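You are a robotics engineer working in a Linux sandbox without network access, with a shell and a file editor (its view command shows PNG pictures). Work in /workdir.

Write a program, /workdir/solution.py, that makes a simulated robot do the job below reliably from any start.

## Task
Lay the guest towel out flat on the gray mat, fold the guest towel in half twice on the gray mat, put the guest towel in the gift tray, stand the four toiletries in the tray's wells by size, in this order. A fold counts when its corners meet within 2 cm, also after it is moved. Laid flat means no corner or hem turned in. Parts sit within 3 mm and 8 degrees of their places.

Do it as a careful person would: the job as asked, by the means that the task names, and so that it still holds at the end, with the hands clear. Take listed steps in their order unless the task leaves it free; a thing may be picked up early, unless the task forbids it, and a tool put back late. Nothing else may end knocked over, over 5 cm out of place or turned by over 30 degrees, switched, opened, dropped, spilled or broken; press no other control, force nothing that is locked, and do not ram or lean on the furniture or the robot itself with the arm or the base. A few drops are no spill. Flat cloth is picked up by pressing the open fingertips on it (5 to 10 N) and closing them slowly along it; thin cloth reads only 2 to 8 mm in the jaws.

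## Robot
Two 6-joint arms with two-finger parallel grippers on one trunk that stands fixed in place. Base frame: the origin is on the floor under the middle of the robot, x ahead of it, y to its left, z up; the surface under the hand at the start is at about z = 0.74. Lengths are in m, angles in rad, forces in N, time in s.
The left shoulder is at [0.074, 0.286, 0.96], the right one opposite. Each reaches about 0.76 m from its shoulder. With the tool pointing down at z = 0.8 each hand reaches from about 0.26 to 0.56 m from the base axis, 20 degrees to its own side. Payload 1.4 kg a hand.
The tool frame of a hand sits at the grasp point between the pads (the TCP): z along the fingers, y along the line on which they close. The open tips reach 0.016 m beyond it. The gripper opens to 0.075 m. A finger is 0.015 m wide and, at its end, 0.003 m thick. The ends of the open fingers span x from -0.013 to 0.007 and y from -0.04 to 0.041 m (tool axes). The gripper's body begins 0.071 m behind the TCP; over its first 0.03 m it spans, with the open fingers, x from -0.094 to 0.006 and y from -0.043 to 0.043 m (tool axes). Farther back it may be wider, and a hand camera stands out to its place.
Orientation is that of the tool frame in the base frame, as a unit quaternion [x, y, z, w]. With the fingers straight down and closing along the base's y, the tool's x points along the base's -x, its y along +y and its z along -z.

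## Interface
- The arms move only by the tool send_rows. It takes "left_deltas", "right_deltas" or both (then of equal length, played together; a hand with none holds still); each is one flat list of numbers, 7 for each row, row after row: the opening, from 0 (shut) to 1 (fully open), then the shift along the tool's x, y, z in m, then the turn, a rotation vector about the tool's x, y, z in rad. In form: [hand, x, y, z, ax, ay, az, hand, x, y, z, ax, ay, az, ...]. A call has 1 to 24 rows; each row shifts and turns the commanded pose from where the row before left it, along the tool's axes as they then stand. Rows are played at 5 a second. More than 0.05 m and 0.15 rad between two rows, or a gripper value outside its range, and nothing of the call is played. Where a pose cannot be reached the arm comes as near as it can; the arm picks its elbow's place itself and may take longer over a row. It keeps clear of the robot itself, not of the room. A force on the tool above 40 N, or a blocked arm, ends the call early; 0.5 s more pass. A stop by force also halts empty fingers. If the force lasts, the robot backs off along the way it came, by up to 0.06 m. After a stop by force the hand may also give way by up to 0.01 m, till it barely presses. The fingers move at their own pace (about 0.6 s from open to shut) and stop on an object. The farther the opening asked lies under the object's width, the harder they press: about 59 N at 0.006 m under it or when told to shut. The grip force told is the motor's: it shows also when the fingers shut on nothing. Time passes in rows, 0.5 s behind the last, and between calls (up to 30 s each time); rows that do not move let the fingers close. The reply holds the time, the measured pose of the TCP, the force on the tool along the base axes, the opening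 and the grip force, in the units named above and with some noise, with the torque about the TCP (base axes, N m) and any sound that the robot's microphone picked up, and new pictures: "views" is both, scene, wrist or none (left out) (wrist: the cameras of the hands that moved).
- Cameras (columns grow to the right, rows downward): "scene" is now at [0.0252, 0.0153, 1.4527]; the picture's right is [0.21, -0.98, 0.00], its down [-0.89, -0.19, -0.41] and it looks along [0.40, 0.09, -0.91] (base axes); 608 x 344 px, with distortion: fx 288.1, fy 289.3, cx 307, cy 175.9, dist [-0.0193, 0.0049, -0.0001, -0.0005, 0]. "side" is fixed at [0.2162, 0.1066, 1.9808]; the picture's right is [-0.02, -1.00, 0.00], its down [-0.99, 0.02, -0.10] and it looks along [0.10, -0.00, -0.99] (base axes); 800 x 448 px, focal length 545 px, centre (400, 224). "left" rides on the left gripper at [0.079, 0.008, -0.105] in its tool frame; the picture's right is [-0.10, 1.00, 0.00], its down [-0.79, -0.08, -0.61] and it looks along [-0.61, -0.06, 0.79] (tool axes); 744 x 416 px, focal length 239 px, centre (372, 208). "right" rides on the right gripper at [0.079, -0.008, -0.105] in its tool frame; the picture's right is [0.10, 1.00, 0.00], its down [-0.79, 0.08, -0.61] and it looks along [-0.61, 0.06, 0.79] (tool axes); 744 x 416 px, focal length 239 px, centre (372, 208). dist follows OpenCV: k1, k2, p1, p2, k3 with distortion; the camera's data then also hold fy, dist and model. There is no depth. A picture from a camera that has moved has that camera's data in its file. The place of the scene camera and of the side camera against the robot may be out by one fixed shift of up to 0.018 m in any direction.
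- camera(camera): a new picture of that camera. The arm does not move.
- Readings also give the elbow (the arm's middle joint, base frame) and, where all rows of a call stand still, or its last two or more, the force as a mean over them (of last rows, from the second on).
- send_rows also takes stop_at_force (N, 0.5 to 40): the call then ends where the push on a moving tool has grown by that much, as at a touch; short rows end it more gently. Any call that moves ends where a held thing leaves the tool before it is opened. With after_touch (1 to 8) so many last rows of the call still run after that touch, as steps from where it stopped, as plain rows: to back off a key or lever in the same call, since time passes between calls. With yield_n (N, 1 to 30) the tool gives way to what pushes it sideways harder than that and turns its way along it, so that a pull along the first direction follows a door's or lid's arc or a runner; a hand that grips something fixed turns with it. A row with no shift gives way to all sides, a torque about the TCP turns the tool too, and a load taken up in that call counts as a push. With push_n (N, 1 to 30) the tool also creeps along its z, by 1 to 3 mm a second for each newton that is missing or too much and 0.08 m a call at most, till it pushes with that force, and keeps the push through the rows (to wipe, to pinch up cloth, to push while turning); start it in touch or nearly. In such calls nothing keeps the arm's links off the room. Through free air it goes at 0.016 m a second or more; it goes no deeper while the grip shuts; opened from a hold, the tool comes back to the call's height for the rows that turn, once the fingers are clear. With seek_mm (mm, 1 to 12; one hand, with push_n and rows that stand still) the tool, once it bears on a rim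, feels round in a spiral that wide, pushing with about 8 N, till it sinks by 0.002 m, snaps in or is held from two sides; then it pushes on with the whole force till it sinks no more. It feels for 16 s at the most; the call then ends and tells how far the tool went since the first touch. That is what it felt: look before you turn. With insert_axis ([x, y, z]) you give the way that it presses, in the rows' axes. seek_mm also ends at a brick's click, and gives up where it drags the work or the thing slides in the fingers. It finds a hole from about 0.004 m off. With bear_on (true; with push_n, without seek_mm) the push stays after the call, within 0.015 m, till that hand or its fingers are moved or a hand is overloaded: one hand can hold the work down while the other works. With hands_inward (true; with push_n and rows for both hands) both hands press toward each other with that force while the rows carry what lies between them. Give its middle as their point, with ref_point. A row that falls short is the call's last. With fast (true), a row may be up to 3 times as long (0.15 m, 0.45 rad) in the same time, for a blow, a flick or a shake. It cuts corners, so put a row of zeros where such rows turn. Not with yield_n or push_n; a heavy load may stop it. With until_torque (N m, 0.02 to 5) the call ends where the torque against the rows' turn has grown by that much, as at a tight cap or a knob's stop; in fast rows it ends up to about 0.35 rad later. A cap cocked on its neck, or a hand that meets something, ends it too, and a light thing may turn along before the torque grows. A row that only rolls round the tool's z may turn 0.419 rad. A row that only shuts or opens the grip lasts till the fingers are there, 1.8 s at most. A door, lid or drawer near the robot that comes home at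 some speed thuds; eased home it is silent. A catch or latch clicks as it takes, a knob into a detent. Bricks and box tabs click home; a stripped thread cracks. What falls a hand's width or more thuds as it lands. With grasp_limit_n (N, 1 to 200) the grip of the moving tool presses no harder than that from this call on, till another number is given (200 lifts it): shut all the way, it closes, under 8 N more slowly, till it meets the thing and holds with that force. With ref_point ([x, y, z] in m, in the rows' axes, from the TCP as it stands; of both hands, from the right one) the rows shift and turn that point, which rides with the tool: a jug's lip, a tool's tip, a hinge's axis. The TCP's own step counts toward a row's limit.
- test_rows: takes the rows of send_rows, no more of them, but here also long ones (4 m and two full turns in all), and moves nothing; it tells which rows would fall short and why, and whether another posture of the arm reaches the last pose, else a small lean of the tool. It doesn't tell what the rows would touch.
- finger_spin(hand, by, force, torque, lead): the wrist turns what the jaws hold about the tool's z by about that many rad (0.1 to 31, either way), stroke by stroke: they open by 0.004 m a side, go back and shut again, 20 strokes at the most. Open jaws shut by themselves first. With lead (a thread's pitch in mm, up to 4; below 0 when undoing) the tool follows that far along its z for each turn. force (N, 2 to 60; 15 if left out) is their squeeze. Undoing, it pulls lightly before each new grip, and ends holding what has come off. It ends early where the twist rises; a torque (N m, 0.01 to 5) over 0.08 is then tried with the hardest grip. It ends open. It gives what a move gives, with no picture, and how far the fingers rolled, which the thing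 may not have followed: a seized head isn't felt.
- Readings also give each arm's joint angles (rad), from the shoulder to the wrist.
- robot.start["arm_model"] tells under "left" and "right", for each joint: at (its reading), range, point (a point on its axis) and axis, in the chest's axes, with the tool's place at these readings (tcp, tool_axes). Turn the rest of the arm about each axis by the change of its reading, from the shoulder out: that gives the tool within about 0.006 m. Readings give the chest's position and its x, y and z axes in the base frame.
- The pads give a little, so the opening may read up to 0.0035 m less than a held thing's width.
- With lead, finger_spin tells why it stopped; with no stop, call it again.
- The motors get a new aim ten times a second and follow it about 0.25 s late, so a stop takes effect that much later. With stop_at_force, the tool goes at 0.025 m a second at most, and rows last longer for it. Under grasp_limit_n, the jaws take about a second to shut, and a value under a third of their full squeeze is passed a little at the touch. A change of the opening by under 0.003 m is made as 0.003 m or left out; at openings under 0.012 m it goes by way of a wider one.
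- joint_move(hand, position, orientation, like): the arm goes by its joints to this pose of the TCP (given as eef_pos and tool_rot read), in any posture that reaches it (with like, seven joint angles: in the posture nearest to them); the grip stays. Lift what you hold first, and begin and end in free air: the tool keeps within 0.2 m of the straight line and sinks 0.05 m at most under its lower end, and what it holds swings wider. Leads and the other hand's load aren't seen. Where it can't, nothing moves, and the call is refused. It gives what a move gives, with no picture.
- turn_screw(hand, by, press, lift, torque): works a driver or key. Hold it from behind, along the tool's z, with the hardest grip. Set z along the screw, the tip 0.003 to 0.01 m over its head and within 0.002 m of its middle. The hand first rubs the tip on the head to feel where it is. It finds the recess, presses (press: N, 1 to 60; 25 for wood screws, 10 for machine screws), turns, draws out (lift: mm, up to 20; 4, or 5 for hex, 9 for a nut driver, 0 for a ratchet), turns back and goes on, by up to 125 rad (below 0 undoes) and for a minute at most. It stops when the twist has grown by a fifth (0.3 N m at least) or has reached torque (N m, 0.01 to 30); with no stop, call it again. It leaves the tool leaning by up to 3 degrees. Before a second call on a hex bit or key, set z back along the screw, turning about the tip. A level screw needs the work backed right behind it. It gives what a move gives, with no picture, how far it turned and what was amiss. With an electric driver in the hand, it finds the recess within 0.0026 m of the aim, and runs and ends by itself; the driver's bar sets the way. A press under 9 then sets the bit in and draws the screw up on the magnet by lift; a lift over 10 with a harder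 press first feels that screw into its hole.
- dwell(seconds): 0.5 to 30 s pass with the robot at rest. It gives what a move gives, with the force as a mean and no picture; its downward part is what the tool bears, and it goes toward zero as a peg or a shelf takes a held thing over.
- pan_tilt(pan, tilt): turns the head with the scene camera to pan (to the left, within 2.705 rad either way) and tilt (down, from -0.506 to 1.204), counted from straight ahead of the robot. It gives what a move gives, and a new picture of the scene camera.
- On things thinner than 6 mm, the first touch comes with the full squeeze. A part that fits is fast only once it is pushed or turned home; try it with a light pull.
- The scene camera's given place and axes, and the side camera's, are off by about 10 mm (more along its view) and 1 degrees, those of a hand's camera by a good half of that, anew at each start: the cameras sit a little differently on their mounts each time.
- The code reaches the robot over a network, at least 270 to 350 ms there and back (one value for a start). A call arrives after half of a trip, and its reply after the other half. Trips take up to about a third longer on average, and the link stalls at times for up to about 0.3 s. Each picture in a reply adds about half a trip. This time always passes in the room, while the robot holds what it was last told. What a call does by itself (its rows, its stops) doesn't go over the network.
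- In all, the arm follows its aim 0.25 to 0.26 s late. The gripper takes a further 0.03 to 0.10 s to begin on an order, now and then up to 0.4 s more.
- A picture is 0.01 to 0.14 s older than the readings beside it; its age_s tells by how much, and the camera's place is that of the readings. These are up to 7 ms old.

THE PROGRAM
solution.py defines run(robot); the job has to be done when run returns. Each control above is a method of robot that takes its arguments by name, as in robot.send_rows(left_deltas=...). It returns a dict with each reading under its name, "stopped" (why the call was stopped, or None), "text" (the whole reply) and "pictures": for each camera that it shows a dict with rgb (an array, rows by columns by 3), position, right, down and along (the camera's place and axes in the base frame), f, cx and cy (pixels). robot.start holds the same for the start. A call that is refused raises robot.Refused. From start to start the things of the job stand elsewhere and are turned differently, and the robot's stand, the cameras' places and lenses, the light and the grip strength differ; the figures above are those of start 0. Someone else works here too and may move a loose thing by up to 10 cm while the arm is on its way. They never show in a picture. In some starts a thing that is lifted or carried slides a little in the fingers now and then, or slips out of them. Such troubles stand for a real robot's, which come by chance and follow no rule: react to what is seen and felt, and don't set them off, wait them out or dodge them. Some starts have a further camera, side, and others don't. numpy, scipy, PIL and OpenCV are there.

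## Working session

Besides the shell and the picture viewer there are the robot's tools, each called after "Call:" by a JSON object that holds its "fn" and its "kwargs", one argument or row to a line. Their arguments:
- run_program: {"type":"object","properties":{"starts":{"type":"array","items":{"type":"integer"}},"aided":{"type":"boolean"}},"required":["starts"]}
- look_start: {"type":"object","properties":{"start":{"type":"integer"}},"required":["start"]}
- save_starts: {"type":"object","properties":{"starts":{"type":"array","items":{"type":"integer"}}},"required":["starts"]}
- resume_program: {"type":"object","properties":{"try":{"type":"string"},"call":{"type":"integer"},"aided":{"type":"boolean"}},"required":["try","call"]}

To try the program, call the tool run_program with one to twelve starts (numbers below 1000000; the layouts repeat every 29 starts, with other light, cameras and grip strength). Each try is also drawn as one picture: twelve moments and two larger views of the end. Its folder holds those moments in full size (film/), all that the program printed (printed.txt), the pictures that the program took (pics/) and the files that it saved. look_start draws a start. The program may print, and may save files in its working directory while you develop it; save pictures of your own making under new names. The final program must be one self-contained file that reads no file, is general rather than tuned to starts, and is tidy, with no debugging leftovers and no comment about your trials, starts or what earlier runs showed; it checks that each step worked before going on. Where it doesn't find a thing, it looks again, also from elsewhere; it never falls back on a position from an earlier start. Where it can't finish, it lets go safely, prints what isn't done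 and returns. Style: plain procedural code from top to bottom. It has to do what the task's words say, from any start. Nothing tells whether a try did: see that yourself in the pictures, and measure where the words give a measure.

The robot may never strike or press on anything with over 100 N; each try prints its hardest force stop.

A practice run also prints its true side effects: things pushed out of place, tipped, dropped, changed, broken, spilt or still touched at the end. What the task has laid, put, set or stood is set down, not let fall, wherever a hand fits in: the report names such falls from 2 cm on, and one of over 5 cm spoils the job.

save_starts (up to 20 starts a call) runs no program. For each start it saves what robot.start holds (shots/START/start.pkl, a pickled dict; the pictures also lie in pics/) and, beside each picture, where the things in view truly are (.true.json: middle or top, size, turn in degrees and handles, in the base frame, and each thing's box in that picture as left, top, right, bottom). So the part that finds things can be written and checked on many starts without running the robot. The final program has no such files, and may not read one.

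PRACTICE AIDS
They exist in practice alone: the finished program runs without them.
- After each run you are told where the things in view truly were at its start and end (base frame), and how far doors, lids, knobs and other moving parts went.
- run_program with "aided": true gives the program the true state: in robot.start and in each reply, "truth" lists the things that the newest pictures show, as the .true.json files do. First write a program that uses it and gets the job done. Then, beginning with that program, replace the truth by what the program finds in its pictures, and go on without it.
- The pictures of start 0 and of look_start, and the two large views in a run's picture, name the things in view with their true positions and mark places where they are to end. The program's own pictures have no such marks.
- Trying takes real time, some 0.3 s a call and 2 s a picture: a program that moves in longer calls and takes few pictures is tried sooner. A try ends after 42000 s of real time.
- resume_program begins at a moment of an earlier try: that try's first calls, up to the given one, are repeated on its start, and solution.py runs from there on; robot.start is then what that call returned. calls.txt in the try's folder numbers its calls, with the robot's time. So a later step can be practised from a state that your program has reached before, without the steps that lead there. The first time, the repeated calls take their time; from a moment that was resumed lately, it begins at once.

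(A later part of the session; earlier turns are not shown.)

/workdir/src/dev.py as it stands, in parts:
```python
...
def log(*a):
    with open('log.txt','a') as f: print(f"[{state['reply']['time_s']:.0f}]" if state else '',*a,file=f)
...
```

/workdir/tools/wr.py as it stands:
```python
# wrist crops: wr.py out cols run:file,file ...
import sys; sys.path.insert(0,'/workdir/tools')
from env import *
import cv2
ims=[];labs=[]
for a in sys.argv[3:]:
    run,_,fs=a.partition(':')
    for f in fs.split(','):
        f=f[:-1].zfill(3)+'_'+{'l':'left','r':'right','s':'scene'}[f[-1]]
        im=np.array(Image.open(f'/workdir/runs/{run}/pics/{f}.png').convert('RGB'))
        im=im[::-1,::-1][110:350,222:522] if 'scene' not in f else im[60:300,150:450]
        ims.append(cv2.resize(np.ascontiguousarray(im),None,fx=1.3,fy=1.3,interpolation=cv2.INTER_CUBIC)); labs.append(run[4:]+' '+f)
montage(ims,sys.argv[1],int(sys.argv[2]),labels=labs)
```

View /workdir/tmp/p.png

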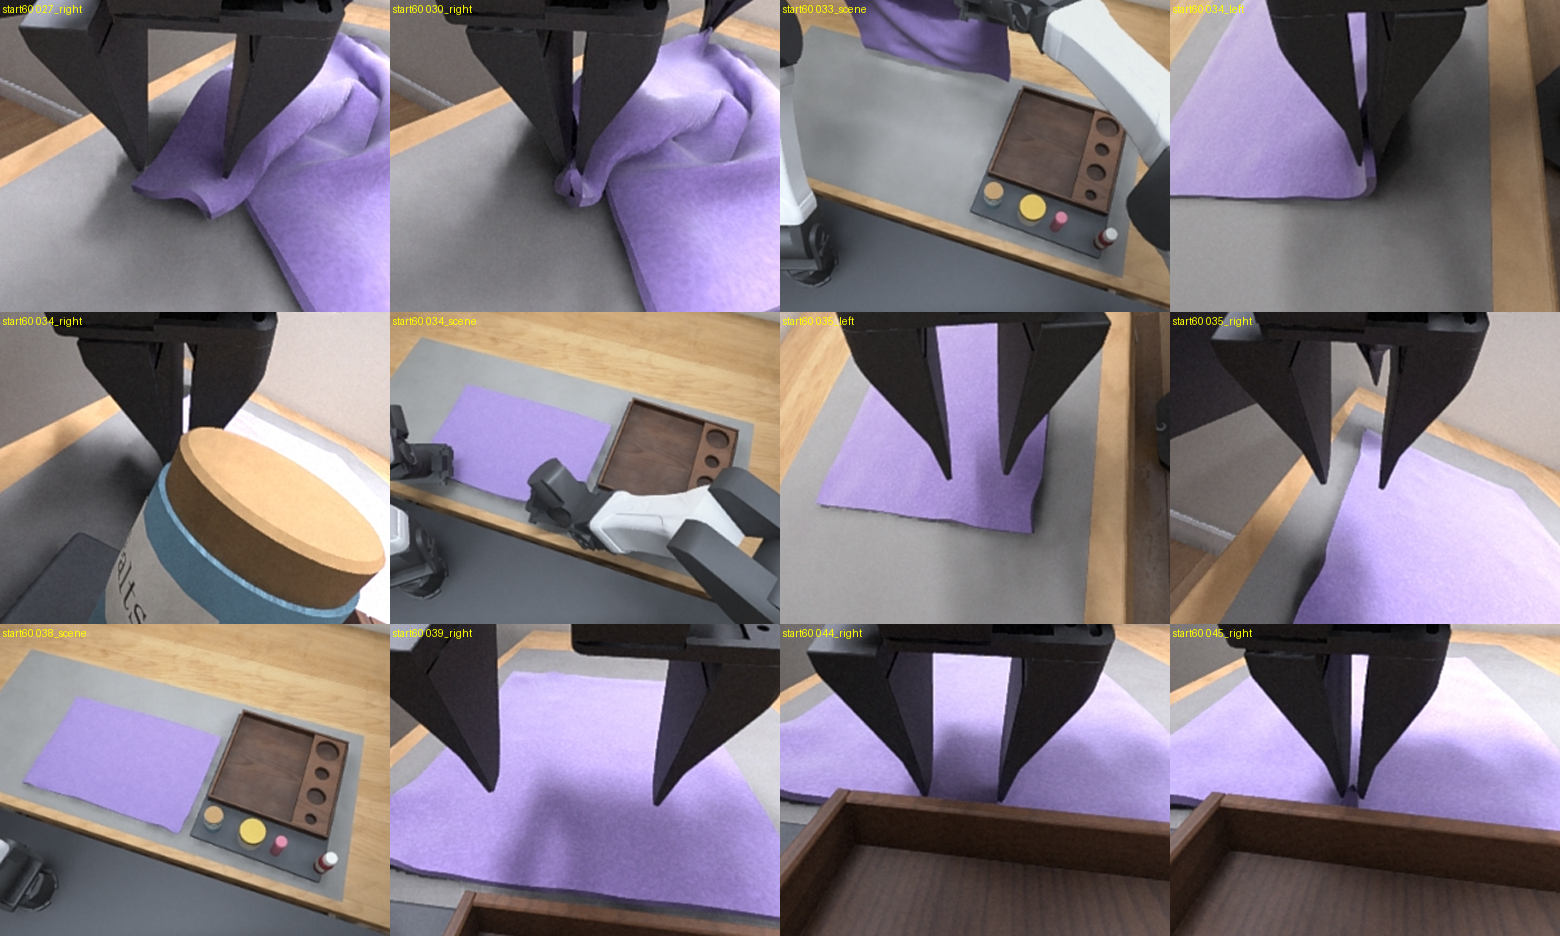

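```bash
cd /workdir && python3 tools/wr.py tmp/p.png 4 011_start0:120l,122l,124l,125l,125s,129l,133s 013_start0:131l,133l,136l,138l,138s; cat src/old/* 2>/dev/null | grep -n "folded2" | head -3; grep -n "folded2" -B12 src/x3.py | cut -c1-260 | head -40
```

```text
37-    move({hand:[tip_step(b+UP*0.015,R,rows=3),tip_step(b,R,rows=2)]}); settle({hand:tip_step(b,R)[:2]},0.002,1,'wrist'); tw('there')
38-    release(hand,-w*0.5); c=tw('adjusted')
39-    if length(c[2]-c[3])>0.06 or length(c[0]-c[1])>0.03: return
40-    side=0.04; depth=0.032
41-    b=(c[3,:2]+c[2,:2])/2+w*(depth-0.004)-u*side
42-    tilt=best_tilt(hand,[(at(c[0,:2]-u*side,0.747),yaw,-0.45,0.008),(at(b,0.765),yaw,0.5,0.022),(at(b-w*0.03,0.8),yaw,0.5,0.022)])
43-    clamp(hand,c[0,:2]-u*side,-w,yaw,tilt,0.0055)
44-    a=fingertip(hand)[:2]
45-    move({hand:[tip_step(at(a+(b-a)*t,z),grip_axes(yaw,l,tilt)) for t,z,l in((0.03,0.785,-0.45),(0.14,0.83,-0.35),(0.32,0.87,-0.1),(0.55,0.88,0.1),(0.8,0.83,0.3))]},speed=0.03,views='both'); c=tw('over2')
46-    if c[:2,2].min()<0.79 and not fake: return
47-    b=(c[3,:2]+c[2,:2])/2+w*(depth-0.004)-u*side
48-    goal=tip_step(at(b,0.765),grip_axes(yaw,0.5,tilt))[:2]
49:    move({hand:[step(*goal,rows=4)]}); settle({hand:goal},0.002,1,'wrist'); tw('folded2'); log('tip',fingertip(hand)-at(b,0.765))
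```

View /workdir/tmp/p.png

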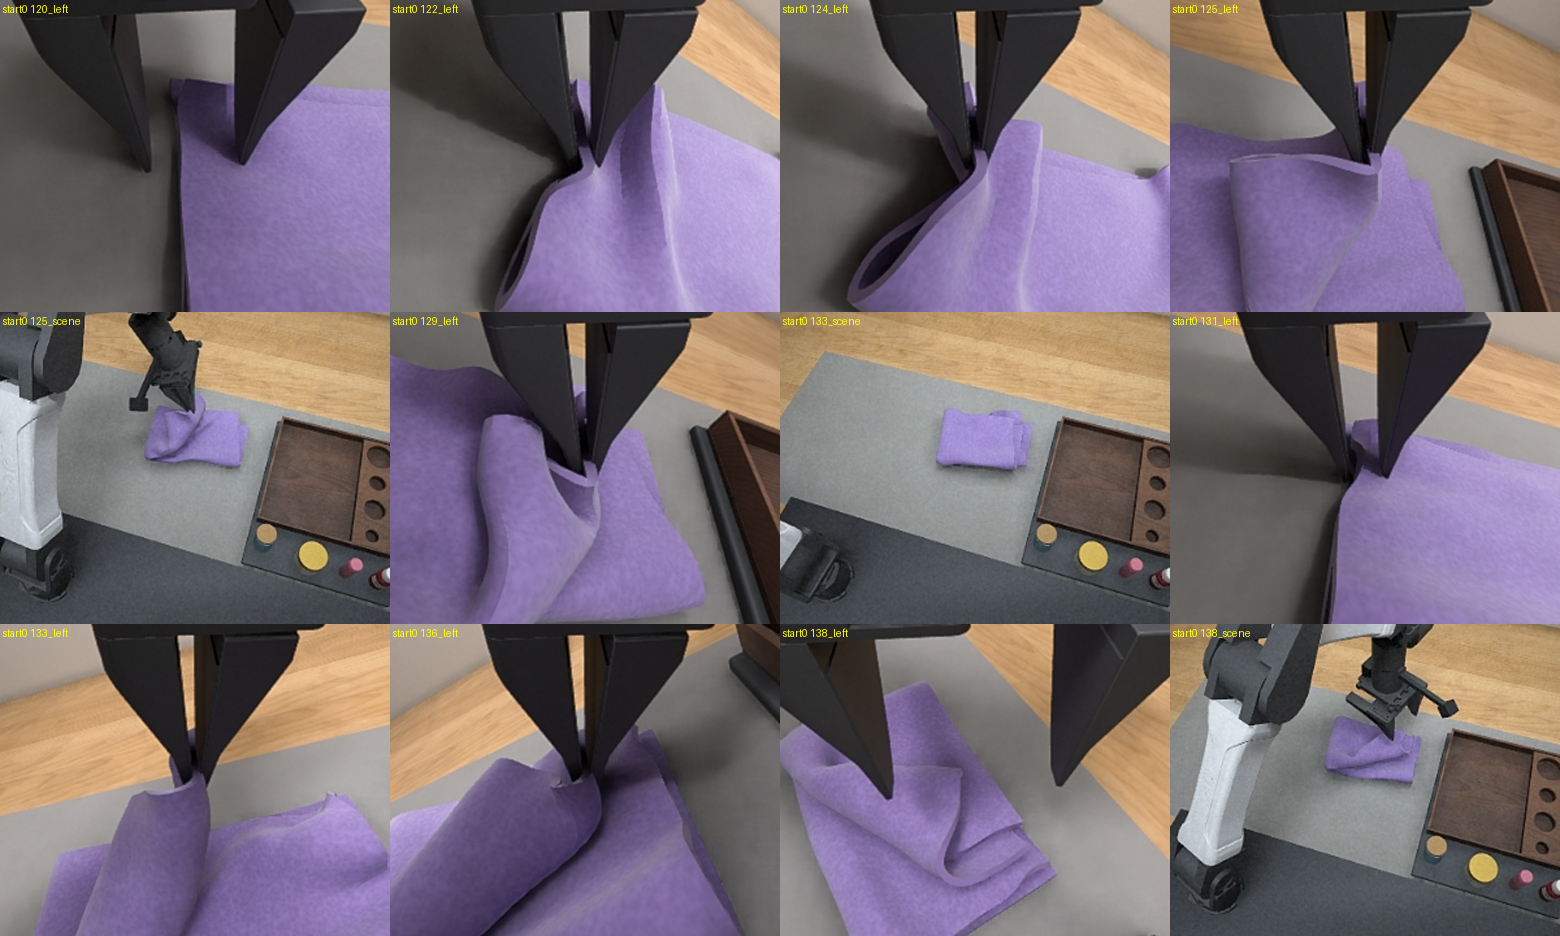

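```bash
cd /workdir && python3 - <<'E'
import re,glob,numpy as np
np.set_printoptions(precision=1,suppress=True,linewidth=200)
D={}
for f in sorted(glob.glob('runs/015_*/log.txt')):
    for l in open(f):
        m=re.match(r'\[\d+\] (drift|down|closed) (left|right) \[([^\]]*)\]',l)
        if m: D.setdefault((m[1],m[2]),[]).append((f[9:-8],np.array(m[3].split(),float)*1000))
for k,v in D.items():
    a=np.array([x for _,x in v]); print(k,len(a),'mean',a.mean(0),'sd',a.std(0),'max',np.abs(a).max(0))
for r in ('start60','start180','start277','start348'):
  for h in('left','right'):
    print(r,h,'drift',[x.round().tolist() for n,x in D['drift',h] if n==r],'down',[x.round().tolist() for n,x in D['down',h] if n==r])
E
grep -v "^  #" runs/015_start180/log.txt | head -5 | cut -c1-250; sed -n '/#9 /,/#16 /p' runs/015_start180/log.txt | cut -c1-210
```

```text
('drift', 'left') 39 mean [ 0.5 -0.7] sd [2.  2.7] max [6. 9.]
('down', 'left') 39 mean [0.8 0.4 5.6] sd [1.3 0.9 3.2] max [ 3.2  2.5 14.6]
('closed', 'left') 39 mean [0.3 0.3 4.4] sd [2.1 2.  2.3] max [ 7.3  5.3 10.5]
('drift', 'right') 19 mean [-3.7  1.1] sd [2.8 3. ] max [11.5  9. ]
('down', 'right') 19 mean [-0.4  0.5  2.8] sd [1.2 2.5 2.9] max [2.5 6.4 6.8]
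('closed', 'right') 19 mean [0.3 3.1 2.8] sd [3.5 4.7 2.6] max [ 6.4 13.3  6.1]
start60 left drift [[2.0, -0.0], [-1.0, 2.0], [-1.0, -0.0], [0.0, -1.0]] down [[2.0, 2.0, 6.0], [2.0, 0.0, 4.0], [-3.0, 0.0, 5.0], [-1.0, -0.0, 15.0]]
start60 right drift [[-12.0, 4.0], [-4.0, -2.0]] down [[-1.0, 1.0, 6.0], [-2.0, -2.0, -0.0]]
start180 left drift [[0.0, 0.0], [0.0, -0.0], [-1.0, -0.0], [2.0, -0.0]] down [[2.0, 1.0, 3.0], [0.0, 0.0, 3.0], [-0.0, 1.0, 6.0], [1.0, 2.0, 12.0]]
start180 right drift [[-4.0, 2.0], [-4.0, -2.0]] down [[-2.0, -4.0, 1.0], [1.0, 3.0, -2.0]]
start277 left drift [[2.0, -1.0], [5.0, -8.0], [2.0, -3.0]] down [[2.0, -0.0, 4.0], [-0.0, 1.0, 1.0], [0.0, -1.0, 5.0]]
start277 right drift [[-4.0, -2.0], [-0.0, 2.0], [-2.0, 0.0]] down [[-0.0, 1.0, 1.0], [-0.0, 1.0, 4.0], [0.0, 1.0, 6.0]]
start348 left drift [[-0.0, -0.0], [-2.0, -4.0], [-2.0, -4.0]] down [[2.0, -0.0, 7.0], [2.0, 1.0, 10.0], [2.0, 0.0, 8.0]]
start348 right drift [[-4.0, 4.0], [-2.0, 0.0], [-2.0, -0.0]] down [[0.0, 0.0, 6.0], [0.0, -0.0, 6.0], [2.0, 0.0, 5.0]]
[0] {'grip': 'clamp', 'H': 0.47, 'yaw': -1.7, 'down': 0.35, 'attempts': 3, 'off1': 0.0, 'off2': 0.0, 'jaw1': 0.04, 'jaw2': 0.06}
[13] survey True [ 0.4711  0.2372 -0.0002] [ 0.5017 -0.0621  4.7129] {'name': 'gift tray', 'centre': [0.501, -0.06, 0.762], 'size': [0.254, 0.24, 0.024], 'yaw': -90.0, 'tilt': 0, 'foot_top_z': [0.75, 0.774]}
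[13] place [(np.float64(0.21), np.float64(0.287)), (np.float64(0.2), np.float64(0.297)), (np.float64(0.27), np.float64(0.307)), (np.float64(0.34), np.float64(0.317)), (np.float64(0.41), np.float64(0.327)), (np.float64(0.53), np.float64(0.337)), (np.f
[13] place [ 0.2852  0.2972 -0.0002]
[13] look0 TOWEL [[0.453, 0.538, 0.743], [0.425, 0.382, 0.743], [0.394, 0.329, 0.743], [0.507, 0.526, 0.787]] open 0.31 top 0.799 edges [0.158 0.061 0.231 0.071] diag [0.217 0.171]
  #9 t=23.8 real=78 send_rows {'left_deltas': 11, 'fast': True, 'views': 'wrist'} l [0.4158, 0.3191, 0.8179] F[-0.5, 0.6, 2.8] w0.0749 g0.1   ['011_left.png']
[24] drift left [0.0005 0.0005] [-0.573  0.   ] [0.428  0.3342]
  #10 t=25.4 real=81 send_rows {'left_deltas': 3} l [0.4167, 0.3199, 0.7734] F[0.0, -0.1, 3.3] w0.0378 g0.1   []
  #11 t=26.4 real=86 send_rows {'left_deltas': 1} l [0.42, 0.3209, 0.7705] F[-2.2, -0.6, 1.9] w0.0378 g0.1   []
  #12 t=28.9 real=97 send_rows {'push_n': 3.0, 'left_deltas': 8, 'views': 'wrist'} l [0.4203, 0.3225, 0.7605] F[-2.5, -0.2, 2.1] w0.0378 g0.1   ['015_left.png']
[29] down left [0.0021 0.001  0.003 ] [-0.571   0.0551  0.0066]
  #13 t=31.2 real=113 send_rows {'left_deltas': 7} l [0.4239, 0.3304, 0.7592] F[4.3, -1.0, 5.9] w0.0125 g0.1   []
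  #14 t=33.3 real=131 send_rows {'left_deltas': 4, 'views': 'wrist'} l [0.4249, 0.3342, 0.76] F[2.0, -2.6, 4.8] w0.0038 g52.0   ['018_left.png']
[33] closed left [-0.001   0.0019  0.0019] 0.0038
  #15 t=39.1 real=183 send_rows {'left_deltas': 22, 'views': 'scene'} l [0.3651, 0.2027, 1.2231] F[2.1, -4.1, 4.6] w0.0038 g52.5   ['019_scene.png']
[39] hung TOWEL [[0.397, 0.17, 0.804], [0.295, 0.197, 0.906], [0.363, 0.225, 1.215], [0.364, 0.209, 0.986]] open 0.12 top 1.218 edges [0.147 0.318 0.23  0.189] diag [0.416 0.106]
  #16 t=43.6 real=214 send_rows {'left_deltas': 17} l [0.3128, 0.5069, 0.7844] F[-4.3, -2.9, 2.2] w0.0038 g51.9   []
```

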